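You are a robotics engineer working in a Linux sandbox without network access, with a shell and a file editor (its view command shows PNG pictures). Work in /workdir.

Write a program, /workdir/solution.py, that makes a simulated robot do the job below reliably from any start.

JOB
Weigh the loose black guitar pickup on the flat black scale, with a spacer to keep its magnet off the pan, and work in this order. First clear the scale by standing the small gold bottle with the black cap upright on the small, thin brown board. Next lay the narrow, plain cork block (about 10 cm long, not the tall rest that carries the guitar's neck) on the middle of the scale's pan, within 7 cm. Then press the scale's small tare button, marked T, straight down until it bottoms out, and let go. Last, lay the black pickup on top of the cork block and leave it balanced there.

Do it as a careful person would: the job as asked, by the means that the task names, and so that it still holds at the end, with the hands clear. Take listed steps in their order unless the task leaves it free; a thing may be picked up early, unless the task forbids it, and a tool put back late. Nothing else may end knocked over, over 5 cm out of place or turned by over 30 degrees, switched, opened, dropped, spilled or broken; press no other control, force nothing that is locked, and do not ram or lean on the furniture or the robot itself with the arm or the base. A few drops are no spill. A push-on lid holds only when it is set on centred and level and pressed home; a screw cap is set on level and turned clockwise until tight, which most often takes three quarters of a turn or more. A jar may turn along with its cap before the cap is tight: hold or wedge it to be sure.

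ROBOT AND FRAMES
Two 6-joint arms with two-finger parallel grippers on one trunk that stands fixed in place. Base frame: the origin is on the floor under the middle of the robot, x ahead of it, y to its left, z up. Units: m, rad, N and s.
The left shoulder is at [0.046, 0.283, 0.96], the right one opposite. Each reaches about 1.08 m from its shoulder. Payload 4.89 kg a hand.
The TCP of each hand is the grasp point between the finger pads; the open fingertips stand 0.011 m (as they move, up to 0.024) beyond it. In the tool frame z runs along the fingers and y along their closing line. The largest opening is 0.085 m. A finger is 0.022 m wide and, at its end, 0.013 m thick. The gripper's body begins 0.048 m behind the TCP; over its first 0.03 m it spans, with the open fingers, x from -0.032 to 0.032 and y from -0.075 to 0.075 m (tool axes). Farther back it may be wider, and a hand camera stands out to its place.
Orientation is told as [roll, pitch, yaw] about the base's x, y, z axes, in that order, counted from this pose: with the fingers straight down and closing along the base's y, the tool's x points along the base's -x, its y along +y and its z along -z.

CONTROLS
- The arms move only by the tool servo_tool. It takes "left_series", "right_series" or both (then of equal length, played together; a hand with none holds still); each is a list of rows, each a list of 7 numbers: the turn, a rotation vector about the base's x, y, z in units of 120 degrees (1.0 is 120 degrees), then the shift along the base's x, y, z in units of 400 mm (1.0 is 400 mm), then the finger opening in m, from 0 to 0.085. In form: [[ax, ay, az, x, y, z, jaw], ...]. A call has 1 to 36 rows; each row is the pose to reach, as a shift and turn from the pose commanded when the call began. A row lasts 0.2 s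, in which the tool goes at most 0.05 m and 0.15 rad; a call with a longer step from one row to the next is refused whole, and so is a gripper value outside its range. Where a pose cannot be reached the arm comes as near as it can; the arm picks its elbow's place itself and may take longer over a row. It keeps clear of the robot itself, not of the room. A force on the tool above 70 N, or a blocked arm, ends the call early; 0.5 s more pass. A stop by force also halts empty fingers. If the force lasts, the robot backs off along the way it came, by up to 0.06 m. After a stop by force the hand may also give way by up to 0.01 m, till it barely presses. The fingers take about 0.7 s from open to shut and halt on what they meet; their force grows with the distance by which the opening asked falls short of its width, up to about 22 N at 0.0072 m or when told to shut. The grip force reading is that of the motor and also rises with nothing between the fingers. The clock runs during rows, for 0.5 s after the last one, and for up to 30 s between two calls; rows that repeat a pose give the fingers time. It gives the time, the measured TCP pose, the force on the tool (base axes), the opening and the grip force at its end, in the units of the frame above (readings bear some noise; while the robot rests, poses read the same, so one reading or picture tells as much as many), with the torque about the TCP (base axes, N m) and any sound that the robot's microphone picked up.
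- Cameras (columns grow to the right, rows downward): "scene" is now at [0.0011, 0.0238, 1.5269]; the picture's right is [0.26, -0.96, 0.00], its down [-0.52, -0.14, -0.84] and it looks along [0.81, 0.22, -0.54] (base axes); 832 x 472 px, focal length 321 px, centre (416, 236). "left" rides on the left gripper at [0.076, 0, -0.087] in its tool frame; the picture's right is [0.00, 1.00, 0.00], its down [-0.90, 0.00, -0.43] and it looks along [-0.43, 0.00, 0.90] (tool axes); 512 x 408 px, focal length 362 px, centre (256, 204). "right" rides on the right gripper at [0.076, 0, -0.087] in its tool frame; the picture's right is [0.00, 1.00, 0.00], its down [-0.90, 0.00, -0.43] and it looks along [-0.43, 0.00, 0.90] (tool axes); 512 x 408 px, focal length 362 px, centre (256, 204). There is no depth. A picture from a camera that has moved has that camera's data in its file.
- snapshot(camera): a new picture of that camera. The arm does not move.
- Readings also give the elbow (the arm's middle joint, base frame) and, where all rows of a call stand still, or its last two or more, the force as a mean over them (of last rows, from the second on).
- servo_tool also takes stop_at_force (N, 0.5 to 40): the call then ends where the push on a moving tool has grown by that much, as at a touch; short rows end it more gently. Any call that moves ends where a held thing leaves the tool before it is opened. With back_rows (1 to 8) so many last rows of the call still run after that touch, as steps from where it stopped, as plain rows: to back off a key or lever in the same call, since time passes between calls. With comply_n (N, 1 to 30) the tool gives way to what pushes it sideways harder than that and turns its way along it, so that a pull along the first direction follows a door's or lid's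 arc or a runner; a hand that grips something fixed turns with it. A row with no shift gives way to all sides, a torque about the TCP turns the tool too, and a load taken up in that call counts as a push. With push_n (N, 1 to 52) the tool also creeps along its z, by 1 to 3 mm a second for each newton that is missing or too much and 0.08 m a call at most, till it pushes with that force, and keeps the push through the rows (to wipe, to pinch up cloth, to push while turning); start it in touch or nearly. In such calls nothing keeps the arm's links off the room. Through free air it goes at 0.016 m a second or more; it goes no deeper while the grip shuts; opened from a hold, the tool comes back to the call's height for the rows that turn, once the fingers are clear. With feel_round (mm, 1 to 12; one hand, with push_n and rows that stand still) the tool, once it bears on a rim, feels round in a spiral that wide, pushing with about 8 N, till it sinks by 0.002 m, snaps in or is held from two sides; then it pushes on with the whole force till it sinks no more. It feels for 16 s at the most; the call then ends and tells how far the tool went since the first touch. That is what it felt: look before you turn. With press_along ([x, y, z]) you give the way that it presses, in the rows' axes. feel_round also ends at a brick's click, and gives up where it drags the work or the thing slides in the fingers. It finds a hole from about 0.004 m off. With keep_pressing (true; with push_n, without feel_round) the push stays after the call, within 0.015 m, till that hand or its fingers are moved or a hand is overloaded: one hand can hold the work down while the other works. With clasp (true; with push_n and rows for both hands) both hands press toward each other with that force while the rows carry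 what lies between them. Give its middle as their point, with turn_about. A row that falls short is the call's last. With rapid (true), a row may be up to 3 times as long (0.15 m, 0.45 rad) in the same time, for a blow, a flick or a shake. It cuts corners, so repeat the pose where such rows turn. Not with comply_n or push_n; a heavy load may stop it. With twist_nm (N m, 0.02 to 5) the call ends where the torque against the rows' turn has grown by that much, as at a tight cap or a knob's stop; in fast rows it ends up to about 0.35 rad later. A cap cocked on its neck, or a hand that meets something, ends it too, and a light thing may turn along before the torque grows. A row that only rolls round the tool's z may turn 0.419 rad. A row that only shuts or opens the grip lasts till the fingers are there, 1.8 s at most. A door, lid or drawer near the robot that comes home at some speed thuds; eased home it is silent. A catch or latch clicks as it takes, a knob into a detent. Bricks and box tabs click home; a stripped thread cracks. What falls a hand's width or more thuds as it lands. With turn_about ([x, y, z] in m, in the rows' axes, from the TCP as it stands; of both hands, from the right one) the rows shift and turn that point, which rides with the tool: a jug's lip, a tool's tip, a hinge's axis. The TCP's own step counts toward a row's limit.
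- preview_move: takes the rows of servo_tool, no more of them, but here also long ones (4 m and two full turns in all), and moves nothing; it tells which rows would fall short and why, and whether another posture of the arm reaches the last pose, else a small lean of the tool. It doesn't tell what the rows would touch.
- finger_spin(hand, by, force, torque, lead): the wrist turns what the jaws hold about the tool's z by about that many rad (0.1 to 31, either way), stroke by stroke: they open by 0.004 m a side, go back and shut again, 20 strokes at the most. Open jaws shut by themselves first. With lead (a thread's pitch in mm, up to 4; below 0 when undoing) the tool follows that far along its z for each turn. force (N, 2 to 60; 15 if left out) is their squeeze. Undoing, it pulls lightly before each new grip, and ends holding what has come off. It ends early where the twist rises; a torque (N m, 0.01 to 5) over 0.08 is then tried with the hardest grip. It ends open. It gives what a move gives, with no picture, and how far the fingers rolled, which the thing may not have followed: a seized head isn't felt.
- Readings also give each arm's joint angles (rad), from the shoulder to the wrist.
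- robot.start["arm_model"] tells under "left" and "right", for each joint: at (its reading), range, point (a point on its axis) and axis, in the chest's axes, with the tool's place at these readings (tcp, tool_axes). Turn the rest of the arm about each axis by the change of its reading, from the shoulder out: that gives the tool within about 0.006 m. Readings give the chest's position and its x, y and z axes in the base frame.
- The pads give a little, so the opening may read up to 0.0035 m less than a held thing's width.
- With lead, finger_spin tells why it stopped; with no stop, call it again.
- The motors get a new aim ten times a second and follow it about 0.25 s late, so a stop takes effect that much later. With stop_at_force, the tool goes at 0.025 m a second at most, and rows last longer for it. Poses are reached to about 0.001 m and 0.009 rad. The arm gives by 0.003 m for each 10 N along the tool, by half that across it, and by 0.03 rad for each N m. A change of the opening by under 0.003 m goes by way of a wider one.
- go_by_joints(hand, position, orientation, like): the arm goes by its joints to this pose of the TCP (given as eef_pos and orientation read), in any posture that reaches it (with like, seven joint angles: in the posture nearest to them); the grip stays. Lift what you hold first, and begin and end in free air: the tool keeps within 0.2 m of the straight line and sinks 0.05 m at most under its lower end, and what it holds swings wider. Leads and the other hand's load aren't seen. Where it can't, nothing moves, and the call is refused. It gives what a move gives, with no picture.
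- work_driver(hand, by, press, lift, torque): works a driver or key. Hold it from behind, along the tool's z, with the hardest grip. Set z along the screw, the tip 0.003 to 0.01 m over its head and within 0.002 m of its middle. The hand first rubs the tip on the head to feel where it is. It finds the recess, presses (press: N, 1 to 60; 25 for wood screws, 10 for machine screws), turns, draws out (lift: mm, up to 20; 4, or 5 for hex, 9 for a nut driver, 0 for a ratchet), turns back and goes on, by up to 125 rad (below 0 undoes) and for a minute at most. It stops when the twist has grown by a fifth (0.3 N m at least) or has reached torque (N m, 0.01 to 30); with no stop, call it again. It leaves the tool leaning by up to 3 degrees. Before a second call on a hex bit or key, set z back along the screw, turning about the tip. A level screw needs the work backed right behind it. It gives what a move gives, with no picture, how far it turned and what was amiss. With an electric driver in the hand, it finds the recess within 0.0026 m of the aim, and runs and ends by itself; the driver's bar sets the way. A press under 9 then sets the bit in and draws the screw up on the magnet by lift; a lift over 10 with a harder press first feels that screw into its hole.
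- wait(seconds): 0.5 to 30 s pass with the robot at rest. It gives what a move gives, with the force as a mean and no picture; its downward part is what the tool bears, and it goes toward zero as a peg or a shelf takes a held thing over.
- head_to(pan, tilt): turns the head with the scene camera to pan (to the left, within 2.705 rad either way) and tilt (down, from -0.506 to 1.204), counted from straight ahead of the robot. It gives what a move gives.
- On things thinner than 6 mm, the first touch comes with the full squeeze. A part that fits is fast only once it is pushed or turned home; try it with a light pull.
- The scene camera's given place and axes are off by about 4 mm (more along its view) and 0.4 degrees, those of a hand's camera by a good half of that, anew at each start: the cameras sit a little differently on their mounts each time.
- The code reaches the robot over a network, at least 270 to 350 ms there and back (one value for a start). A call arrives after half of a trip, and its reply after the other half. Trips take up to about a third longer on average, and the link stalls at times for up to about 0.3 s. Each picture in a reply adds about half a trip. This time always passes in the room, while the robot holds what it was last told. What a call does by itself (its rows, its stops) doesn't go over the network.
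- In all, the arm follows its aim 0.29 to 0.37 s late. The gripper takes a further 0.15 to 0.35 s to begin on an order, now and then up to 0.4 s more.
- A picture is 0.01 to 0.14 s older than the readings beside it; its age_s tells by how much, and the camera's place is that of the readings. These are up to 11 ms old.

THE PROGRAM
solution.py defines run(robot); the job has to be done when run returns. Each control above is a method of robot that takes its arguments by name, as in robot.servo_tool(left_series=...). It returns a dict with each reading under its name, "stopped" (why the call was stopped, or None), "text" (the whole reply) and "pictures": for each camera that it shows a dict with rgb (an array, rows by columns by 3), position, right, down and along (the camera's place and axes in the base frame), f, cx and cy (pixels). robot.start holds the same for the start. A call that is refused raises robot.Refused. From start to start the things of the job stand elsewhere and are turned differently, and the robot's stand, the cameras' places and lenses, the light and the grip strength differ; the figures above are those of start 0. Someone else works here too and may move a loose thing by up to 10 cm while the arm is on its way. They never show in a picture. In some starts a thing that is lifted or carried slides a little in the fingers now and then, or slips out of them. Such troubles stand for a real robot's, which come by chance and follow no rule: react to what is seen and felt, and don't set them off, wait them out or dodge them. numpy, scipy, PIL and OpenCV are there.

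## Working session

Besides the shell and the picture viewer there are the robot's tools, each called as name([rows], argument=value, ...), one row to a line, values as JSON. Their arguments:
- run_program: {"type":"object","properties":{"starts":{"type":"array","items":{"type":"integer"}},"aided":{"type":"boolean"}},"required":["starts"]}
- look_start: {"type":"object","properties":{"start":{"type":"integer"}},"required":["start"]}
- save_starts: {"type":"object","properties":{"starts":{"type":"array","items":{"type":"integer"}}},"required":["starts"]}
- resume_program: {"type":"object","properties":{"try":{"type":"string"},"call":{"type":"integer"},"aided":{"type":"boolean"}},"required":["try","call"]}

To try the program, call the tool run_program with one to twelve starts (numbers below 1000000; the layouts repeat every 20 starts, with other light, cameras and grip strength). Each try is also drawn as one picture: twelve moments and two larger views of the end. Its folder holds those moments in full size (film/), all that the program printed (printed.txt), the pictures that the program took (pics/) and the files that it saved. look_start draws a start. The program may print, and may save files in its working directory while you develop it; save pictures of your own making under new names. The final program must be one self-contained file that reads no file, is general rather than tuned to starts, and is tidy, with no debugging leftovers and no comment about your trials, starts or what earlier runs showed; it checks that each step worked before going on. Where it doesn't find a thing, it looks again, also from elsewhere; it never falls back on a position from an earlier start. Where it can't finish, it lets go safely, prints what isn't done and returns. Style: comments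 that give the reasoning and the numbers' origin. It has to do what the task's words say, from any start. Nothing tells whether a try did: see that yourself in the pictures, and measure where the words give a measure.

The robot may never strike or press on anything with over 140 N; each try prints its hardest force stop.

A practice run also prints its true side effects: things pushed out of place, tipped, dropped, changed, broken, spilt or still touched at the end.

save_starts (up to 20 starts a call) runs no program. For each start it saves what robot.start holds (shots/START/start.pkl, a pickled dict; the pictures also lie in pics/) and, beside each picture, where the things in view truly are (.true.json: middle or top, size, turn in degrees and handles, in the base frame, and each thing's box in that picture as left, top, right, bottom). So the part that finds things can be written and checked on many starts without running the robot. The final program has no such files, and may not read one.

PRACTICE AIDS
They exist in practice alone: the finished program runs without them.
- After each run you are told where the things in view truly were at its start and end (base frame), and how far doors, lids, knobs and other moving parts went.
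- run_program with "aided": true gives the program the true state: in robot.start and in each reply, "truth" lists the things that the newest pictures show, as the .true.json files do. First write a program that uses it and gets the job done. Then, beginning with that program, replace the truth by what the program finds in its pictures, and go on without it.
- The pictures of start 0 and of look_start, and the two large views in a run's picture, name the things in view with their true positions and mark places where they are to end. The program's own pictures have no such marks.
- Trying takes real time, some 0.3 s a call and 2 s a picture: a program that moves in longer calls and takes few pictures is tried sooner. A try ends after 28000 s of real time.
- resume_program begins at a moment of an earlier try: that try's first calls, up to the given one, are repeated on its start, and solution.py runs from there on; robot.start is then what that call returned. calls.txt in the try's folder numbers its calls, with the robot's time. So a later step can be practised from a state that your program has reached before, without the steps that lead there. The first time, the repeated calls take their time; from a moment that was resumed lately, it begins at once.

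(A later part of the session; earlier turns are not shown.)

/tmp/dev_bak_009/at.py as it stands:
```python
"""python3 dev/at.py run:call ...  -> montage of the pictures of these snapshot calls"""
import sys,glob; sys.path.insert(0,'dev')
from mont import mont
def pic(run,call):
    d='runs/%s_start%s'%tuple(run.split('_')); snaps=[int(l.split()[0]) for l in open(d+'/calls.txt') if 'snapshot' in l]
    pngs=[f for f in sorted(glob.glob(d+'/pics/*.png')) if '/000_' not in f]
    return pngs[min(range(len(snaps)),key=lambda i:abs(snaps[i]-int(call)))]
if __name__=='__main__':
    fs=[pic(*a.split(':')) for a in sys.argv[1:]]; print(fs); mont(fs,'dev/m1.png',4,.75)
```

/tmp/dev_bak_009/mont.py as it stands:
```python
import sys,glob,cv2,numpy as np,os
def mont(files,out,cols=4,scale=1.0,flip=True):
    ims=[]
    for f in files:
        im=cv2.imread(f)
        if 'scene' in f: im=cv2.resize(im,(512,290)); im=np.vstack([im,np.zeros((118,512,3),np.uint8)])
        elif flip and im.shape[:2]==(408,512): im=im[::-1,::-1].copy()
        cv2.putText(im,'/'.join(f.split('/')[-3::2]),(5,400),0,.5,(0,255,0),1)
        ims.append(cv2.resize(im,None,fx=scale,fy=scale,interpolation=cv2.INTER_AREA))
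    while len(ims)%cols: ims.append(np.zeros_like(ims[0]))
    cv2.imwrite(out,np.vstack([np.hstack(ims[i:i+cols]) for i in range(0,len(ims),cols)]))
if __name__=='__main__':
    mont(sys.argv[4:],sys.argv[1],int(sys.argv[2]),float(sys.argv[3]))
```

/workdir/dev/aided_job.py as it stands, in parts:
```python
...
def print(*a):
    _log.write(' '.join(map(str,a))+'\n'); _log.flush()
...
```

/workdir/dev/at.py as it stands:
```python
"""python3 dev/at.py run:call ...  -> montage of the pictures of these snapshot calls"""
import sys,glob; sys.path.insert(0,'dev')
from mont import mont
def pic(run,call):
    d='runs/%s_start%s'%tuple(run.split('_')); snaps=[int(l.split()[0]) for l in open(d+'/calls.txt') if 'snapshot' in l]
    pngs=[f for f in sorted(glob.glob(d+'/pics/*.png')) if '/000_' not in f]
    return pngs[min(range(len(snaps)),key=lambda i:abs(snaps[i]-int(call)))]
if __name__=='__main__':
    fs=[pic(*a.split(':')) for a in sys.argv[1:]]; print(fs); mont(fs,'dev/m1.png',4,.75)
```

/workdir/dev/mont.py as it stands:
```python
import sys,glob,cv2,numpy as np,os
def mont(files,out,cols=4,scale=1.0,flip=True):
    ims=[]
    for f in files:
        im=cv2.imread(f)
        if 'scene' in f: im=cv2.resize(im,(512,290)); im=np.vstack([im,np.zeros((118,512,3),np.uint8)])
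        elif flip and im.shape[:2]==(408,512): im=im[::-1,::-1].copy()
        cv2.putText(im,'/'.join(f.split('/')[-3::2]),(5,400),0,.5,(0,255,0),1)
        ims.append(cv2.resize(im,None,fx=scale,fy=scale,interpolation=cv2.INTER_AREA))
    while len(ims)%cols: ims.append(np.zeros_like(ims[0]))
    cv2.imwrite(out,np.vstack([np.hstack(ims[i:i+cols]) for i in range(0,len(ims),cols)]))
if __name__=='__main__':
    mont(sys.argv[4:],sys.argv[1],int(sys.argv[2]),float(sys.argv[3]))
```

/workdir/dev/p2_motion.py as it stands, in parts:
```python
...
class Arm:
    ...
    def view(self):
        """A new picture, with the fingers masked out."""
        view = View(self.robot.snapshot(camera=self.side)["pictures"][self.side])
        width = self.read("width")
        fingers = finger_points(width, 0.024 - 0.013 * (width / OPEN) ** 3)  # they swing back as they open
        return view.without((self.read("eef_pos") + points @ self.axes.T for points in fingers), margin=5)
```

run_program(starts=[113,238,258,280,244,247,286,270,264,202], aided=false)

```text
start 113: the program ran to its end; ended at 164 s after 67 calls; force stops 0; side effects: none; picture: runs/018_start113/film.png
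truly, at the start (base frame, m): gold touch-up bottle middle [0.778, 0.0, 0.909], turned -90.0 degrees; fibreboard offcut middle [0.731, 0.391, 0.863], turned 64.0 degrees; cork block middle [0.845, 0.158, 0.879], turned -82.0 degrees; parts scale pan top [0.778, 0.0, 0.878], turned -90.0 degrees; parts scale tare button middle [0.674, -0.055, 0.879], slid to -0.0 (shut 0.0, open 0.002); black spare pickup middle [0.675, -0.467, 0.87], turned 19.0 degrees; gold touch-up bottle cap middle [0.778, 0.0, 0.94], turned -90.0 degrees; parts scale middle [0.76, 0.0, 0.869], turned -90.0 degrees; green battery middle [0.91, 0.065, 0.887], turned -90.0 degrees
truly, at the end (base frame, m): gold touch-up bottle middle [0.732, 0.389, 0.897], turned -78.0 degrees; fibreboard offcut middle [0.731, 0.391, 0.863], turned 64.0 degrees; cork block middle [0.778, -0.004, 0.897], turned -91.0 degrees; parts scale pan top [0.778, 0.0, 0.878], turned -90.0 degrees; parts scale tare button middle [0.674, -0.055, 0.879], slid to -0.0 (shut 0.0, open 0.002); black spare pickup middle [0.78, 0.002, 0.926], turned 90.0 degrees; gold touch-up bottle cap middle [0.732, 0.389, 0.928], turned -78.0 degrees
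truly, parts that move: parts scale tare button slides from 0 (shut) to 2 (open) mm: -0 at the start, -0 to 2 on the way, -0 at the end; pickup selector switch turns from -22 (shut) to 22 (open) degrees: -0 at the start, -0 to -0 on the way, -0 at the end; bass thumbwheel turns from 0 (shut) to 360 (open) degrees: 0 at the start, 0 to 0 on the way, 0 at the end; tailpiece turns from 0 (shut) to 110 (open) degrees: -0 at the start, -0 to -0 on the way, -0 at the end; top tool chest drawer slides from 0 (shut) to 375 (open) mm: 0 at the start, 0 to 0 on the way, 0 at the end; neck volume knob turns from 0 (shut) to 300 (open) degrees: 0 at the start, 0 to 0 on the way, 0 at the end; neck tone knob turns from 0 (shut) to 300 (open) degrees: 0 at the start, 0 to 0 on the way, 0 at the end; second tool chest drawer slides from 0 (shut) to 375 (open) mm: 0 at the start, 0 to 0 on the way, 0 at the end
Done: bottle on the board, cork on the pan, scale tared, pickup on the cork.

start 238: the program ran to its end; ended at 201 s after 87 calls; force stops 0; side effects: scale was pushed out of place; picture: runs/018_start238/film.png
truly, at the start (base frame, m): gold touch-up bottle middle [0.728, -0.05, 0.909], turned -90.0 degrees; fibreboard offcut middle [0.668, 0.292, 0.863], turned 14.0 degrees; cork block middle [0.729, 0.4, 0.879], turned -155.0 degrees; parts scale pan top [0.728, -0.05, 0.878], turned -90.0 degrees; parts scale tare button middle [0.624, -0.105, 0.879], slid to -0.0 (shut 0.0, open 0.002); black spare pickup middle [0.612, -0.478, 0.87], turned -107.0 degrees; gold touch-up bottle cap middle [0.728, -0.05, 0.94], turned -90.0 degrees; parts scale middle [0.71, -0.05, 0.869], turned -90.0 degrees; green battery middle [0.86, 0.015, 0.887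], turned -90.0 degrees
truly, at the end (base frame, m): gold touch-up bottle middle [0.667, 0.293, 0.897], turned -87.0 degrees; fibreboard offcut middle [0.668, 0.292, 0.863], turned 14.0 degrees; cork block middle [0.73, -0.162, 0.897], turned -91.0 degrees; parts scale pan top [0.727, -0.163, 0.878], turned -91.0 degrees; parts scale tare button middle [0.622, -0.217, 0.879], slid to -0.0 (shut 0.0, open 0.002); black spare pickup middle [0.723, -0.158, 0.926], turned -91.0 degrees; gold touch-up bottle cap middle [0.667, 0.293, 0.928], turned -87.0 degrees
truly, parts that move: parts scale tare button slides from 0 (shut) to 2 (open) mm: -0 at the start, -0 to 2 on the way, -0 at the end; pickup selector switch turns from -22 (shut) to 22 (open) degrees: -0 at the start, -0 to -0 on the way, -0 at the end; bass thumbwheel turns from 0 (shut) to 360 (open) degrees: 0 at the start, 0 to 0 on the way, 0 at the end; tailpiece turns from 0 (shut) to 110 (open) degrees: -0 at the start, -0 to -0 on the way, -0 at the end; top tool chest drawer slides from 0 (shut) to 375 (open) mm: 0 at the start, 0 to 0 on the way, 0 at the end; second tool chest drawer slides from 0 (shut) to 375 (open) mm: 0 at the start, 0 to 0 on the way, 0 at the end; heat dial turns from 0 (shut) to 180 (open) degrees: 0 at the start, 0 to 0 on the way, 0 at the end
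Done: bottle on the board, cork on the pan, scale tared, pickup on the cork.

start 258: the program ran to its end; ended at 156 s after 67 calls; force stops 0; side effects: none; picture: runs/018_start258/film.png
truly, at the start (base frame, m): gold touch-up bottle middle [0.728, -0.05, 0.909], turned -90.0 degrees; fibreboard offcut middle [0.668, 0.292, 0.863], turned 14.0 degrees; cork block middle [0.729, 0.4, 0.879], turned -155.0 degrees; parts scale pan top [0.728, -0.05, 0.878], turned -90.0 degrees; parts scale tare button middle [0.624, -0.105, 0.879], slid to -0.0 (shut 0.0, open 0.002); black spare pickup middle [0.612, -0.478, 0.87], turned -107.0 degrees; gold touch-up bottle cap middle [0.728, -0.05, 0.94], turned -90.0 degrees; parts scale middle [0.71, -0.05, 0.869], turned -90.0 degrees
truly, at the end (base frame, m): gold touch-up bottle middle [0.669, 0.29, 0.897], turned -90.0 degrees; fibreboard offcut middle [0.668, 0.292, 0.863], turned 14.0 degrees; cork block middle [0.726, -0.047, 0.897], turned -90.0 degrees; parts scale pan top [0.728, -0.05, 0.878], turned -90.0 degrees; parts scale tare button middle [0.624, -0.105, 0.879], slid to -0.0 (shut 0.0, open 0.002); black spare pickup middle [0.718, -0.048, 0.926], turned -89.0 degrees; gold touch-up bottle cap middle [0.669, 0.29, 0.928], turned -90.0 degrees
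truly, parts that move: parts scale tare button slides from 0 (shut) to 2 (open) mm: -0 at the start, -0 to 2 on the way, -0 at the end; pickup selector switch turns from -22 (shut) to 22 (open) degrees: -0 at the start, -0 to -0 on the way, -0 at the end; bass thumbwheel turns from 0 (shut) to 360 (open) degrees: 0 at the start, 0 to 0 on the way, 0 at the end; tailpiece turns from 0 (shut) to 110 (open) degrees: -0 at the start, -0 to -0 on the way, -0 at the end; top tool chest drawer slides from 0 (shut) to 375 (open) mm: 0 at the start, 0 to 0 on the way, 0 at the end; neck volume knob turns from 0 (shut) to 300 (open) degrees: 0 at the start, 0 to 0 on the way, 0 at the end; second tool chest drawer slides from 0 (shut) to 375 (open) mm: 0 at the start, 0 to 0 on the way, 0 at the end; heat dial turns from 0 (shut) to 180 (open) degrees: 0 at the start, 0 to 0 on the way, 0 at the end
Done: bottle on the board, cork on the pan, scale tared, pickup on the cork.

start 280: the program ran to its end; ended at 166 s after 67 calls; force stops 0; side effects: none; picture: runs/018_start280/film.png
truly, at the start (base frame, m): gold touch-up bottle middle [0.778, 0.0, 0.909], turned -90.0 degrees; fibreboard offcut middle [0.802, 0.328, 0.863], turned -73.0 degrees; cork block middle [0.675, 0.21, 0.879], turned 85.0 degrees; parts scale pan top [0.778, 0.0, 0.878], turned -90.0 degrees; parts scale tare button middle [0.674, -0.055, 0.879], slid to -0.0 (shut 0.0, open 0.002); black spare pickup middle [0.822, -0.212, 0.87], turned 142.0 degrees; gold touch-up bottle cap middle [0.778, 0.0, 0.94], turned -90.0 degrees; parts scale middle [0.76, 0.0, 0.869], turned -90.0 degrees
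truly, at the end (base frame, m): gold touch-up bottle middle [0.805, 0.328, 0.897], turned -91.0 degrees; fibreboard offcut middle [0.802, 0.328, 0.863], turned -73.0 degrees; cork block middle [0.775, 0.0, 0.897], turned 90.0 degrees; parts scale pan top [0.778, 0.0, 0.878], turned -90.0 degrees; black spare pickup middle [0.778, 0.002, 0.926], turned 91.0 degrees; gold touch-up bottle cap middle [0.805, 0.328, 0.928], turned -91.0 degrees
truly, parts that move: parts scale tare button slides from 0 (shut) to 2 (open) mm: -0 at the start, -0 to 2 on the way, -0 at the end; pickup selector switch turns from -22 (shut) to 22 (open) degrees: -0 at the start, -0 to -0 on the way, -0 at the end; bass thumbwheel turns from 0 (shut) to 360 (open) degrees: 0 at the start, 0 to 0 on the way, 0 at the end; tailpiece turns from 0 (shut) to 110 (open) degrees: -0 at the start, -0 to -0 on the way, -0 at the end; top tool chest drawer slides from 0 (shut) to 375 (open) mm: 0 at the start, 0 to 0 on the way, 0 at the end; neck volume knob turns from 0 (shut) to 300 (open) degrees: 0 at the start, 0 to 0 on the way, 0 at the end; second tool chest drawer slides from 0 (shut) to 375 (open) mm: 0 at the start, 0 to 0 on the way, 0 at the end; soldering station switch turns from -20 (shut) to 20 (open) degrees: -20 at the start, -20 to -20 on the way, -20 at the end
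Done: bottle on the board, cork on the pan, scale tared, pickup on the cork.

start 244: the program ran to its end; ended at 155 s after 67 calls; force stops 0; side effects: none; picture: runs/018_start244/film.png
truly, at the start (base frame, m): gold touch-up bottle middle [0.778, -0.05, 0.909], turned -90.0 degrees; fibreboard offcut middle [0.72, 0.499, 0.863], turned 180.0 degrees; cork block middle [0.742, 0.327, 0.879], turned -120.0 degrees; parts scale pan top [0.778, -0.05, 0.878], turned -90.0 degrees; parts scale tare button middle [0.674, -0.105, 0.879], slid to -0.0 (shut 0.0, open 0.002); black spare pickup middle [0.703, -0.372, 0.87], turned -156.0 degrees; gold touch-up bottle cap middle [0.778, -0.05, 0.94], turned -90.0 degrees; parts scale middle [0.76, -0.05, 0.869], turned -90.0 degrees
truly, at the end (base frame, m): gold touch-up bottle middle [0.72, 0.496, 0.897], turned -91.0 degrees; fibreboard offcut middle [0.72, 0.499, 0.863], turned 180.0 degrees; cork block middle [0.775, -0.034, 0.897], turned -90.0 degrees; parts scale pan top [0.778, -0.05, 0.878], turned -90.0 degrees; black spare pickup middle [0.771, -0.039, 0.926], turned -89.0 degrees; gold touch-up bottle cap middle [0.72, 0.496, 0.928], turned -91.0 degrees
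truly, parts that move: parts scale tare button slides from 0 (shut) to 2 (open) mm: -0 at the start, -0 to 2 on the way, -0 at the end; pickup selector switch turns from -22 (shut) to 22 (open) degrees: -0 at the start, -0 to -0 on the way, -0 at the end; bass thumbwheel turns from 0 (shut) to 360 (open) degrees: 0 at the start, 0 to 0 on the way, 0 at the end; tailpiece turns from 0 (shut) to 110 (open) degrees: -0 at the start, -0 to -0 on the way, -0 at the end; top tool chest drawer slides from 0 (shut) to 375 (open) mm: 0 at the start, 0 to 0 on the way, 0 at the end; second tool chest drawer slides from 0 (shut) to 375 (open) mm: 0 at the start, 0 to 0 on the way, 0 at the end; neck volume knob turns from 0 (shut) to 300 (open) degrees: 0 at the start, 0 to 0 on the way, 0 at the end; soldering station switch turns from -20 (shut) to 20 (open) degrees: -20 at the start, -20 to -20 on the way, -20 at the end
Done: bottle on the board, cork on the pan, scale tared, pickup on the cork.

start 247: the program ran to its end; ended at 199 s after 83 calls; force stops 0; side effects: none; picture: runs/018_start247/film.png
truly, at the start (base frame, m): gold touch-up bottle middle [0.778, -0.05, 0.909], turned -90.0 degrees; fibreboard offcut middle [0.813, 0.265, 0.863], turned -120.0 degrees; cork block middle [0.67, 0.11, 0.879], turned 121.0 degrees; parts scale pan top [0.778, -0.05, 0.878], turned -90.0 degrees; parts scale tare button middle [0.674, -0.105, 0.879], slid to -0.0 (shut 0.0, open 0.002); black spare pickup middle [0.771, -0.437, 0.87], turned -177.0 degrees; gold touch-up bottle cap middle [0.778, -0.05, 0.94], turned -90.0 degrees; parts scale middle [0.76, -0.05, 0.869], turned -90.0 degrees
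truly, at the end (base frame, m): gold touch-up bottle middle [0.813, 0.266, 0.897], turned -78.0 degrees; fibreboard offcut middle [0.813, 0.265, 0.863], turned -120.0 degrees; cork block middle [0.777, -0.053, 0.897], turned 89.0 degrees; parts scale pan top [0.778, -0.05, 0.878], turned -90.0 degrees; black spare pickup middle [0.77, -0.05, 0.926], turned -91.0 degrees; gold touch-up bottle cap middle [0.813, 0.266, 0.928], turned -78.0 degrees
truly, parts that move: parts scale tare button slides from 0 (shut) to 2 (open) mm: -0 at the start, -0 to 2 on the way, -0 at the end; pickup selector switch turns from -22 (shut) to 22 (open) degrees: -0 at the start, -0 to -0 on the way, -0 at the end; bass thumbwheel turns from 0 (shut) to 360 (open) degrees: 0 at the start, 0 to 0 on the way, 0 at the end; tailpiece turns from 0 (shut) to 110 (open) degrees: -0 at the start, -0 to -0 on the way, -0 at the end; soldering station switch turns from -20 (shut) to 20 (open) degrees: -20 at the start, -20 to -20 on the way, -20 at the end; top tool chest drawer slides from 0 (shut) to 375 (open) mm: 0 at the start, 0 to 0 on the way, 0 at the end; neck tone knob turns from 0 (shut) to 300 (open) degrees: 0 at the start, 0 to 0 on the way, 0 at the end; second tool chest drawer slides from 0 (shut) to 375 (open) mm: 0 at the start, 0 to 0 on the way, 0 at the end
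Done: bottle on the board, cork on the pan, scale tared, pickup on the cork.

start 286: the program ran to its end; ended at 191 s after 79 calls; force stops 0; side effects: none; picture: runs/018_start286/film.png
truly, at the start (base frame, m): gold touch-up bottle middle [0.778, -0.1, 0.909], turned -90.0 degrees; fibreboard offcut middle [0.816, 0.501, 0.863], turned 175.0 degrees; cork block middle [0.839, 0.051, 0.879], turned -118.0 degrees; parts scale pan top [0.778, -0.1, 0.878], turned -90.0 degrees; parts scale tare button middle [0.674, -0.155, 0.879], slid to -0.0 (shut 0.0, open 0.002); black spare pickup middle [0.71, -0.42, 0.87], turned -37.0 degrees; gold touch-up bottle cap middle [0.778, -0.1, 0.94], turned -90.0 degrees; parts scale middle [0.76, -0.1, 0.869], turned -90.0 degrees
truly, at the end (base frame, m): gold touch-up bottle middle [0.819, 0.5, 0.897], turned -74.0 degrees; fibreboard offcut middle [0.816, 0.501, 0.863], turned 175.0 degrees; cork block middle [0.772, -0.106, 0.897], turned -93.0 degrees; parts scale pan top [0.776, -0.112, 0.878], turned -94.0 degrees; black spare pickup middle [0.765, -0.103, 0.926], turned -93.0 degrees; gold touch-up bottle cap middle [0.819, 0.5, 0.928], turned -74.0 degrees
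truly, parts that move: parts scale tare button slides from 0 (shut) to 2 (open) mm: -0 at the start, -0 to 2 on the way, -0 at the end; pickup selector switch turns from -22 (shut) to 22 (open) degrees: -0 at the start, -0 to -0 on the way, -0 at the end; bass thumbwheel turns from 0 (shut) to 360 (open) degrees: 0 at the start, 0 to 0 on the way, 0 at the end; tailpiece turns from 0 (shut) to 110 (open) degrees: -0 at the start, -0 to -0 on the way, -0 at the end; top tool chest drawer slides from 0 (shut) to 375 (open) mm: 0 at the start, 0 to 0 on the way, 0 at the end; second tool chest drawer slides from 0 (shut) to 375 (open) mm: 0 at the start, 0 to 0 on the way, 0 at the end; third tool chest drawer slides from 0 (shut) to 375 (open) mm: 0 at the start, 0 to 0 on the way, 0 at the end
Done: bottle on the board, cork on the pan, scale tared, pickup on the cork.

start 270: the program ran to its end; ended at 366 s after 162 calls; force stops 0; side effects: touch up tipped; picture: runs/018_start270/film.png
truly, at the start (base frame, m): gold touch-up bottle middle [0.828, -0.05, 0.909], turned -90.0 degrees; fibreboard offcut middle [0.73, 0.465, 0.863], turned -129.0 degrees; cork block middle [0.761, 0.114, 0.879], turned 179.0 degrees; parts scale pan top [0.828, -0.05, 0.878], turned -90.0 degrees; parts scale tare button middle [0.724, -0.105, 0.879], slid to -0.0 (shut 0.0, open 0.002); black spare pickup middle [0.782, -0.467, 0.87], turned -11.0 degrees; gold touch-up bottle cap middle [0.828, -0.05, 0.94], turned -90.0 degrees; parts scale middle [0.81, -0.05, 0.869], turned -90.0 degrees
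truly, at the end (base frame, m): gold touch-up bottle middle [0.757, 0.452, 0.881], turned -113.0 degrees; fibreboard offcut middle [0.73, 0.465, 0.863], turned -129.0 degrees; cork block middle [0.701, 0.231, 0.879], turned -106.0 degrees; parts scale pan top [0.828, -0.05, 0.878], turned -90.0 degrees; parts scale tare button middle [0.724, -0.105, 0.879], slid to -0.0 (shut 0.0, open 0.002); black spare pickup middle [0.782, -0.467, 0.87], turned -11.0 degrees; gold touch-up bottle cap middle [0.729, 0.464, 0.886], turned -113.0 degrees
truly, parts that move: parts scale tare button slides from 0 (shut) to 2 (open) mm: -0 at the start, -0 to -0 on the way, -0 at the end; pickup selector switch turns from -22 (shut) to 22 (open) degrees: -0 at the start, -0 to -0 on the way, -0 at the end; bass thumbwheel turns from 0 (shut) to 360 (open) degrees: 0 at the start, 0 to 0 on the way, 0 at the end; tailpiece turns from 0 (shut) to 110 (open) degrees: -0 at the start, -0 to -0 on the way, -0 at the end; top tool chest drawer slides from 0 (shut) to 375 (open) mm: 0 at the start, 0 to 0 on the way, 0 at the end
Stopped: too many tries. Not done: stand the bottle on the board; lay the cork on the pan; press the tare button; lay the pickup on the cork.

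start 264: the program ran to its end; ended at 157 s after 67 calls; force stops 0; side effects: none; picture: runs/018_start264/film.png
truly, at the start (base frame, m): gold touch-up bottle middle [0.778, -0.05, 0.909], turned -90.0 degrees; fibreboard offcut middle [0.72, 0.499, 0.863], turned 180.0 degrees; cork block middle [0.742, 0.327, 0.879], turned -120.0 degrees; parts scale pan top [0.778, -0.05, 0.878], turned -90.0 degrees; parts scale tare button middle [0.674, -0.105, 0.879], slid to -0.0 (shut 0.0, open 0.002); black spare pickup middle [0.703, -0.372, 0.87], turned -156.0 degrees; gold touch-up bottle cap middle [0.778, -0.05, 0.94], turned -90.0 degrees
truly, at the end (base frame, m): gold touch-up bottle middle [0.723, 0.497, 0.897], turned -89.0 degrees; fibreboard offcut middle [0.72, 0.499, 0.863], turned 180.0 degrees; cork block middle [0.778, -0.054, 0.897], turned -90.0 degrees; parts scale pan top [0.778, -0.05, 0.878], turned -90.0 degrees; black spare pickup middle [0.779, -0.051, 0.926], turned -90.0 degrees; gold touch-up bottle cap middle [0.723, 0.497, 0.928], turned -89.0 degrees
truly, parts that move: parts scale tare button slides from 0 (shut) to 2 (open) mm: -0 at the start, -0 to 2 on the way, -0 at the end; pickup selector switch turns from -22 (shut) to 22 (open) degrees: -0 at the start, -0 to -0 on the way, -0 at the end; bass thumbwheel turns from 0 (shut) to 360 (open) degrees: 0 at the start, 0 to 0 on the way, 0 at the end; tailpiece turns from 0 (shut) to 110 (open) degrees: -0 at the start, -0 to -0 on the way, -0 at the end; top tool chest drawer slides from 0 (shut) to 375 (open) mm: 0 at the start, 0 to 0 on the way, 0 at the end; second tool chest drawer slides from 0 (shut) to 375 (open) mm: 0 at the start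, 0 to 0 on the way, 0 at the end; soldering station switch turns from -20 (shut) to 20 (open) degrees: -20 at the start, -20 to -20 on the way, -20 at the end; third tool chest drawer slides from 0 (shut) to 375 (open) mm: 0 at the start, 0 to 0 on the way, 0 at the end
Done: bottle on the board, cork on the pan, scale tared, pickup on the cork.

start 202: the program ran to its end; ended at 161 s after 67 calls; force stops 0; side effects: none; picture: runs/018_start202/film.png
truly, at the start (base frame, m): gold touch-up bottle middle [0.778, -0.1, 0.909], turned -90.0 degrees; fibreboard offcut middle [0.728, 0.48, 0.863], turned 31.0 degrees; cork block middle [0.789, 0.073, 0.879], turned -86.0 degrees; parts scale pan top [0.778, -0.1, 0.878], turned -90.0 degrees; parts scale tare button middle [0.674, -0.155, 0.879], slid to -0.0 (shut 0.0, open 0.002); black spare pickup middle [0.735, -0.292, 0.87], turned -151.0 degrees; gold touch-up bottle cap middle [0.778, -0.1, 0.94], turned -90.0 degrees
truly, at the end (base frame, m): gold touch-up bottle middle [0.726, 0.481, 0.897], turned -83.0 degrees; fibreboard offcut middle [0.728, 0.48, 0.863], turned 31.0 degrees; cork block middle [0.78, -0.099, 0.897], turned -90.0 degrees; parts scale pan top [0.778, -0.1, 0.878], turned -90.0 degrees; black spare pickup middle [0.773, -0.099, 0.926], turned -89.0 degrees; gold touch-up bottle cap middle [0.726, 0.481, 0.928], turned -83.0 degrees
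truly, parts that move: parts scale tare button slides from 0 (shut) to 2 (open) mm: -0 at the start, -0 to 2 on the way, -0 at the end; pickup selector switch turns from -22 (shut) to 22 (open) degrees: -0 at the start, -0 to -0 on the way, -0 at the end; bass thumbwheel turns from 0 (shut) to 360 (open) degrees: 0 at the start, 0 to 0 on the way, 0 at the end; tailpiece turns from 0 (shut) to 110 (open) degrees: -0 at the start, -0 to -0 on the way, -0 at the end; top tool chest drawer slides from 0 (shut) to 375 (open) mm: 0 at the start, 0 to 0 on the way, 0 at the end; second tool chest drawer slides from 0 (shut) to 375 (open) mm: 0 at the start, 0 to 0 on the way, 0 at the end; soldering station switch turns from -20 (shut) to 20 (open) degrees: -20 at the start, -20 to -20 on the way, -20 at the end
Done: bottle on the board, cork on the pan, scale tared, pickup on the cork.
```

```bash
cd /workdir; for s in 238 286 247 270; do echo == $s; cut -d' ' -f1,2,4 runs/018_start$s/calls.txt | sed 's/ servo_tool//g; s/snapshot/S/g' | tr '\n' ','; echo; done; cat > dev/allpics.py <<'E'
import sys,glob; sys.path.insert(0,'dev')
from mont import mont
d='runs/%s_start%s'%tuple(sys.argv[1].split('_')); a,b=int(sys.argv[2]),int(sys.argv[3])
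snaps=[int(l.split()[0]) for l in open(d+'/calls.txt') if 'snapshot' in l]
p=[f for f in sorted(glob.glob(d+'/pics/*.png')) if '/000_' not in f]
sel=[(c,f) for c,f in zip(snaps,p) if a<=c<=b]; print([c for c,f in sel])
mont([f for c,f in sel],'dev/m1.png',4 if len(sel)<=16 else 5,.75 if len(sel)<=16 else .6)
E
python3 dev/allpics.py 018_238 23 62
```

```text
== 238
1 1.9,2 4.0,3 4.3 S,4 10.4,5 10.8 S,6 14.7,7 17.2,8 17.5 S,9 22.1,10 22.4 S,11 25.7,12 26.1 S,13 30.9,14 33.6,15 39.0,16 39.4 S,17 41.9,18 44.1,19 45.8,20 47.6,21 49.7,22 51.5,23 51.9 S,24 55.0,25 55.3 S,26 60.0,27 60.4 S,28 63.4,29 63.7 S,30 66.6,31 66.9 S,32 69.8,33 70.2 S,34 73.9,35 76.6,36 83.9,37 84.3 S,38 87.7,39 89.7,40 91.7,41 93.5,42 95.6,43 99.5,44 99.8 S,45 102.7,46 103.1 S,47 109.3,48 113.8,49 114.1 S,50 117.8,51 119.8,52 120.2 S,53 124.0,54 126.0,55 127.9,56 129.9,57 132.0,58 135.8,59 136.2 S,60 138.2,61 138.6 S,62 141.0,63 143.3,64 146.8,65 149.1,66 150.9,67 153.0,68 153.3 S,69 156.8,70 157.2 S,71 162.5,72 162.8 S,73 165.7,74 168.6,75 173.4,76 173.8 S,77 177.0,78 179.4,79 181.2,80 183.1,81 185.1,82 188.8,83 189.1 S,84 193.0,85 195.7,86 196.0 S,87 201.1,
== 286
1 2.4,2 4.5,3 4.8 S,4 10.9,5 11.3 S,6 16.0,7 18.5,8 18.8 S,9 24.7,10 25.0 S,11 29.5,12 29.8 S,13 34.4,14 36.3,15 44.8,16 45.9,17 46.2 S,18 48.5,19 50.8,20 52.5,21 54.4,22 56.3,23 58.0,24 58.3 S,25 64.2,26 64.5 S,27 70.9,28 75.8,29 76.1 S,30 79.4,31 81.3,32 83.2,33 83.5 S,34 85.8,35 87.7,36 91.2,37 91.5 S,38 95.4,39 95.8 S,40 102.5,41 102.9 S,42 106.8,43 109.3,44 109.7 S,45 113.2,46 115.1,47 116.8,48 118.7,49 120.7,50 124.4,51 124.7 S,52 127.9,53 128.2 S,54 131.5,55 133.7,56 136.9,57 139.1,58 140.8,59 142.8,60 143.1 S,61 147.7,62 148.0 S,63 153.8,64 154.1 S,65 156.8,66 159.2,67 163.5,68 163.8 S,69 166.8,70 169.1,71 170.8,72 172.5,73 174.4,74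 178.1,75 178.3 S,76 183.6,77 186.4,78 186.8 S,79 191.3,
== 247
1 2.9,2 5.4,3 5.9 S,4 13.0,5 13.4 S,6 19.9,7 22.4,8 22.8 S,9 28.4,10 28.8 S,11 32.2,12 32.5 S,13 36.7,14 37.0 S,15 40.3,16 40.6 S,17 43.4,18 43.7 S,19 48.2,20 48.6 S,21 54.2,22 56.9,23 57.2 S,24 61.5,25 61.9 S,26 68.3,27 72.9,28 73.2 S,29 77.9,30 79.9,31 84.7,32 85.0 S,33 87.6,34 89.7,35 91.5,36 93.2,37 95.2,38 97.0,39 97.3 S,40 100.5,41 100.8 S,42 105.9,43 106.2 S,44 109.7,45 111.6,46 113.7,47 114.0 S,48 118.0,49 120.1,50 121.9,51 123.7,52 125.7,53 129.7,54 130.0 S,55 132.9,56 133.2 S,57 136.9,58 139.2,59 142.8,60 144.9,61 146.7,62 148.7,63 149.0 S,64 154.8,65 157.4,66 157.6 S,67 160.6,68 160.9 S,69 163.6,70 166.2,71 171.6,72 172.0 S,73 175.0,74 177.2,75 179.0,76 180.8,77 182.7,78 186.3,79 186.6 S,80 191.4,81 194.5,82 194.8 S,83 198.8,
== 270
1 2.6,2 4.7,3 5.1 S,4 11.6,5 11.9 S,6 16.8,7 19.6,8 20.0 S,9 25.2,10 25.6 S,11 29.9,12 30.3 S,13 34.9,14 36.9,15 44.5,16 44.9 S,17 47.3,18 48.8,19 50.5,20 52.2,21 54.2,22 56.5,23 56.9 S,24 61.2,25 61.6 S,26 67.0,27 67.3 S,28 70.6,29 70.9 S,30 74.5,31 74.8 S,32 80.5,33 80.9 S,34 84.2,35 84.5 S,36 87.8,37 88.1 S,38 93.4,39 93.8 S,40 97.1,41 97.4 S,42 100.5,43 100.9 S,44 106.5,45 106.9 S,46 110.2,47 110.5 S,48 114.8,49 115.1 S,50 119.9,51 120.3 S,52 123.5,53 123.9 S,54 127.6,55 128.0 S,56 133.1,57 133.5 S,58 136.9,59 137.2 S,60 141.1,61 141.5 S,62 146.7,63 147.1 S,64 150.5,65 150.8 S,66 154.6,67 154.9 S,68 159.8,69 160.2 S,70 163.5,71 163.8 S,72 167.8,73 168.1 S,74 173.4,75 173.8 S,76 177.2,77 177.5 S,78 181.2,79 181.5 S,80 186.7,81 187.0 S,82 190.5,83 190.8 S,84 194.6,85 195.0 S,86 200.4,87 200.8 S,88 204.1,89 204.5 S,90 208.9,91 209.2 S,92 214.1,93 214.5 S,94 217.7,95 218.0 S,96 222.4,97 222.8 S,98 227.8,99 228.2 S,100 231.5,101 231.8 S,102 235.5,103 235.8 S,104 241.4,105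 241.7 S,106 245.0,107 245.3 S,108 249.4,109 249.7 S,110 255.0,111 255.4 S,112 258.6,113 259.0 S,114 263.3,115 263.6 S,116 269.3,117 269.7 S,118 273.0,119 273.3 S,120 277.3,121 277.7 S,122 282.7,123 283.0 S,124 286.4,125 286.7 S,126 290.1,127 290.5 S,128 295.4,129 295.7 S,130 298.9,131 299.3 S,132 302.6,133 303.0 S,134 307.8,135 308.2 S,136 311.4,137 311.8 S,138 315.1,139 315.4 S,140 320.4,141 320.9 S,142 324.1,143 324.4 S,144 327.6,145 328.0 S,146 333.1,147 333.4 S,148 336.8,149 337.2 S,150 340.5,151 340.8 S,152 345.4,153 345.8 S,154 349.1,155 349.4 S,156 352.9,157 353.2 S,158 358.0,159 358.4 S,160 361.7,161 362.0 S,162 366.3,
[23, 25, 27, 29, 31, 33, 37, 44, 46, 49, 52, 59, 61]
```

View /workdir/dev/m1.png

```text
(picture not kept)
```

```bash
cd /workdir; cat dev/p3_plan.py
```

```text
# ------------------------------------------------------------------ planning

HEADINGS = deg(np.arange(-180, 180, 15))
CLEARANCE = 0.016  # kept under a carried thing


@dataclass
class Goal:
    """Where a thing is to rest: the point under its middle, the yaws that will do, and its own side that is up."""
    point: np.ndarray
    yaws: np.ndarray
    up: np.ndarray


@dataclass
class Grasp:
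    """A way to take a thing: the hand's pose, the width to expect and the opening to come down with."""
    arm: Arm
    q: np.ndarray
    width: float
    opening: float
    cost: float


def in_hand(thing, q):
    """A thing's pose in the frame of a hand at q."""
    return thing.moved(tool_axes(q).T, -tool_axes(q).T @ q[:3])


def squeezed(held):
    """The same once the pads have centred it and turned it flat against them."""
    side = held.axes[1].copy()  # the closing line in the thing's own frame
    if held.kind == "bottle" and abs(side[2]) < 0.7:
        side[2] = 0
    else:
        side[np.abs(side) < np.abs(side).max()] = 0
    turn = Rotation.from_rotvec(np.cross(held.axes @ side / np.linalg.norm(side), [0, 1, 0]))
    return replace(held, centre=held.centre * [1, 0, 1], axes=turn.as_matrix() @ held.axes)


def carried(held, q):
    """Where a held thing is when the hand is at q."""
    return held.moved(tool_axes(q), q[:3])


def grips(thing):
    """Ways to take a thing, as (hand pose, width between the pads, cost).

    The pads close across it with their tips 4 mm over its underside; a shallower or off-centre
    grip costs more and serves where something else is in the way.
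    """
    def aimed(point, tips, heading, lean):
        q = pose(point, heading, lean)
        lowest = point[2] - TIP * np.cos(lean) - 0.011 * abs(np.sin(lean))
        q[:3] -= tool_axes(q)[:, 2] * (tips - lowest) / np.cos(lean)
        return q

    flips, across, height = (thing.yaw, thing.yaw + np.pi), thing.size[1], thing.size[2]
    if thing.kind != "bottle":
        if abs(thing.axes[2, 1]) < np.sin(deg(15)):  # else it is rolled and the pads cannot lie flat on it
            alongs = (0, -0.02, 0.02) if thing.axes[2, 2] > 0 else (-0.028, 0.028)  # upside down: beside the tabs
            for heading, lean, along, rise in itertools.product(
                    flips, deg([0, -10, 10, -20, 20]), alongs, (0.004, 0.009, 0.021)):
                point = thing.at([along, 0, 0])
                if rise < height - 0.01:
                    yield aimed(point, point[2] - height / 2 + rise, heading, lean), across, 30 * (rise + abs(along))
        return
    body = thing.at([0, 0, -0.014])  # the middle of the bottle's straight part
    if not thing.fallen:
        for heading, lean in itertools.product(HEADINGS, deg([0, 10, 20, 30])):
            yield aimed(body, thing.foot + 0.010, heading, lean), across, 0
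        return
    # Taken with a lean of about 45 degrees, a fallen bottle can be stood up by leaning as far the other way.
    for heading, lean, rise in itertools.product(flips, deg([0, -20, 20, -40, 40, -45, 45, -50, 50]), (0.004, 0.009)):
        yield aimed(body, body[2] - across / 2 + rise, heading, lean), across, 30 * rise
    for heading, lean in itertools.product(flips, deg([0, -20, 20])):  # from cap to foot
        yield aimed(thing.centre, thing.foot + 0.008, heading + np.pi / 2, lean), height, 1


class Planner:
    """Chooses hand poses by a cost that grows as they get tight, awkward or far."""

    def __init__(self, bench, arms):
        self.bench, self.arms = bench, arms
        self.failed = []  # (thing, heading) of grasps that were blocked or did not hold

    def cost(self, arm, q, opening, thing):
        """The cost of having the hand at q around a thing; infinite if it does not reach or fit."""
        if not (arm.reaches(q) and arm.reaches(raised(q, 0.06))):
            return np.inf
        points = q[:3] + hand_points(opening) @ tool_axes(q).T
        room = min(3 * (points[:, 2].min() - BENCH), *(c.room(points) for c in self.bench.columns(thing.kind)))
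        # The clutter on the mat is not mapped: reach in low over it as little as can be.
        low = points[points[:, 2] < CLUTTER + 0.005]
        intrusion = max(0, low[:, 0].max(initial=0) - max(self.bench.back, thing.surface()[:, 0].max()))
        if room < 0.003 or intrusion > 0.06:
            return np.inf
        _, stretch, roll = arm.posture(q)
        # A centimetre less than the 12 mm of room wanted costs 1, as do 3 cm of reaching in; comfort only breaks ties.
        comfort = 0.5 * abs(q[4]) + 0.15 * abs(roll) + 5 * max(0, stretch - 0.76)
        return 100 * max(0, 0.012 - room) + 30 * intrusion + comfort

    def grasps(self, thing):
        """The grasps that fit, the best first; none after two failures in one place, as it then needs shifting."""
        failed = [heading for other, heading in self.failed if other.kind == thing.kind and other.off(thing) < 0.008]
        found = []
        for arm, (q, width, cost) in itertools.product(self.arms, grips(thing)):
            q = arm.unwound(q)
            cost += 2 * sum(abs(wrap(q[3] - heading)) < deg(20) for heading in failed)
            # The more play between the open pads and the thing, the more error they forgive.
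            tightness, opening = min((self.cost(arm, q, width + play, thing) + 50 * (0.03 - play), width + play)
                                     for play in (0.030, 0.020, 0.012) if width + play < OPEN)
            if tightness < np.inf:
                found.append(Grasp(arm, q, width, opening, cost + tightness))
        return sorted(found, key=lambda grasp: grasp.cost) if len(failed) < 2 else []

    def placing(self, arm, q, held, width, goal):
        """Cost and hand pose for setting down at a goal what the hand, now at q, holds."""
        up = held.axes @ goal.up
        if held.kind == "pickup" and up[2] > 0:
            up = -up  # it has fallen on its back, and lies as flat on that
        best = np.inf, None
        if abs(up[1]) < 0.5:  # else no lean about the closing line turns that side up
            level = pose(np.zeros(3), 0, np.arctan2(-up[0], -up[2]))
            for yaw in goal.yaws:
                end = pose(np.zeros(3), yaw - carried(held, level).yaw, level[4])
                thing = carried(held, end)
                end[:3] = goal.point - [*thing.centre[:2], thing.foot]
                end = arm.unwound(end)
                cost = self.cost(arm, end, round(width + 0.024, 3), carried(held, end)) + 0.2 * abs(end[3] - q[3])
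                if cost < best[0] and abs(end[4]) < deg(56):  # leaning further, the wrist comes down to the bench
                    best = cost, end
        return best

    def plan(self, thing, goal, grasps):
        """The best of some grasps for bringing a thing to a goal, or None."""
        best, chosen = np.inf, None
        for grasp in grasps:
            if grasp.cost < best:
                cost = grasp.cost + self.placing(grasp.arm, grasp.q, in_hand(thing, grasp.q), grasp.width, goal)[0]
                if cost < best:
                    best, chosen = cost, grasp
        return chosen

    def route(self, arm, held, width, goal):
        """Poses 1 cm apart from over the hand's place to over a goal, low but clear of everything.

        Of a straight way and four that swing aside, it takes the one that stays lowest.
        """
        start, points = arm.q, np.vstack([held.surface(), hand_points(round(width, 3))])
        _, end = self.placing(arm, start, held, width, goal)
        if end is None:
            return []
        columns = self.bench.columns(held.kind) + [self.bench.mat(inset=0.015)]
        count = 2 + int(max(apart(start, end) / 0.01, np.abs(end[3:] - start[3:]).max() / 0.08))
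        share, index = np.linspace(0, 1, count)[:, None], np.arange(count)
        best = np.inf, None
        for swing in (0, -0.04, 0.04, -0.08, 0.08):
            # It gets in line and turns in the first half, so that it meets the scale and the cork end on.
            path = start + (end - start) * np.minimum(1, share * [2, 1, 1, 2, 2])
            path[:, :1] += swing * np.minimum(1, 4 * np.minimum(share, 1 - share))
            needed = []
            for q in path:
                body = q[:3] + points @ tool_axes(q).T
                ground = np.max([np.where(c.gap(body) < 0.012, c.top, BENCH) for c in columns], axis=0)
                needed.append(q[2] + (ground - body[:, 2]).max() + CLEARANCE)
            # A thing can slide down in the fingers till it stands on the ground. To clear a step
            # even then, the hand rises by 7 mm more than the step, and stays that much higher.
            needed += np.minimum(0.007, np.cumsum(np.diff(needed, prepend=needed[0]).clip(0)))
            path[:, 2] = (needed - 0.008 * np.abs(index[:, None] - index)).max(axis=1)  # ramps in place of steps
            cost = path[:, 2].mean() + 0.15 * abs(swing)
            safe = all(arm.reaches(q) and q[0] > self.bench.front + 0.05 for q in path)
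            if cost < best[0] and (safe or not swing):
                best = cost, path
        return list(best[1])

    def free_spots(self, thing):
        """A few points on the bare strip with room for a thing and the hand, the nearest first."""
        xs = np.arange(self.bench.front + 0.07, self.bench.back - 0.07, 0.03)
        points = grid(xs, np.arange(-0.6, 0.6, 0.03), [BENCH]).reshape(-1, 3)
        room = np.min([c.gap(points) for c in self.bench.columns(thing.kind)], axis=0)
        return sorted(points[room > thing.size.max() / 2 + 0.035], key=lambda p: apart(p, thing.centre))[:12:2]

    def way_out(self, thing):
        """The shift of its top that tips a thing back onto its base, or else gives it the most room, or None."""
        walls = [c for c in self.bench.columns(thing.kind) if c.top > thing.foot + 0.003] + [self.bench.mat()]
        points, options = thing.surface(), []

        def room(shift):
            """Up to the 35 mm that an open finger needs."""
            moved = points + shift
            return min(0.035, moved[:, 0].min() - self.bench.front, *(c.gap(moved).min() for c in walls))

        if thing.kind == "pickup" and abs(thing.axes[2, 1]) > 0.5:
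            shift = 0.04 * np.cross(thing.axes[:, 0], UP) * -np.sign(thing.axes[2, 1])  # its width, toward its base
            if room(shift) > 0:
                return shift - 0.01 * UP  # the top sinks as it goes over
        for heading, distance in itertools.product(HEADINGS, (0.025, 0.04, 0.06)):
            shift = distance * yawed(heading)[:, 0]
            # It must not come near an edge that it would fall over.
            supported = abs(self.bench.ground(thing.kind, thing.centre + 1.4 * shift) - thing.foot) < 0.008
            if supported and room(shift / 2) >= room(0 * shift):
                options.append((room(shift) - 0.1 * distance, tuple(shift)))
        return np.array(max(options)[1]) if options else None
```

```bash
cd /workdir; python3 dev/at.py 018_286:17 018_286:24 018_286:29 018_286:33 018_286:37 018_286:39 018_286:41 018_286:44 018_270:12 018_270:16 018_270:23 018_270:25 018_270:27 018_270:29 018_270:31 018_270:33
```

```text
['runs/018_start286/pics/022_left.png', 'runs/018_start286/pics/031_left.png', 'runs/018_start286/pics/038_right.png', 'runs/018_start286/pics/044_right.png', 'runs/018_start286/pics/049_right.png', 'runs/018_start286/pics/051_right.png', 'runs/018_start286/pics/054_right.png', 'runs/018_start286/pics/058_right.png', 'runs/018_start270/pics/016_left.png', 'runs/018_start270/pics/022_left.png', 'runs/018_start270/pics/031_left.png', 'runs/018_start270/pics/033_left.png', 'runs/018_start270/pics/036_left.png', 'runs/018_start270/pics/038_left.png', 'runs/018_start270/pics/041_left.png', 'runs/018_start270/pics/044_left.png']
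```

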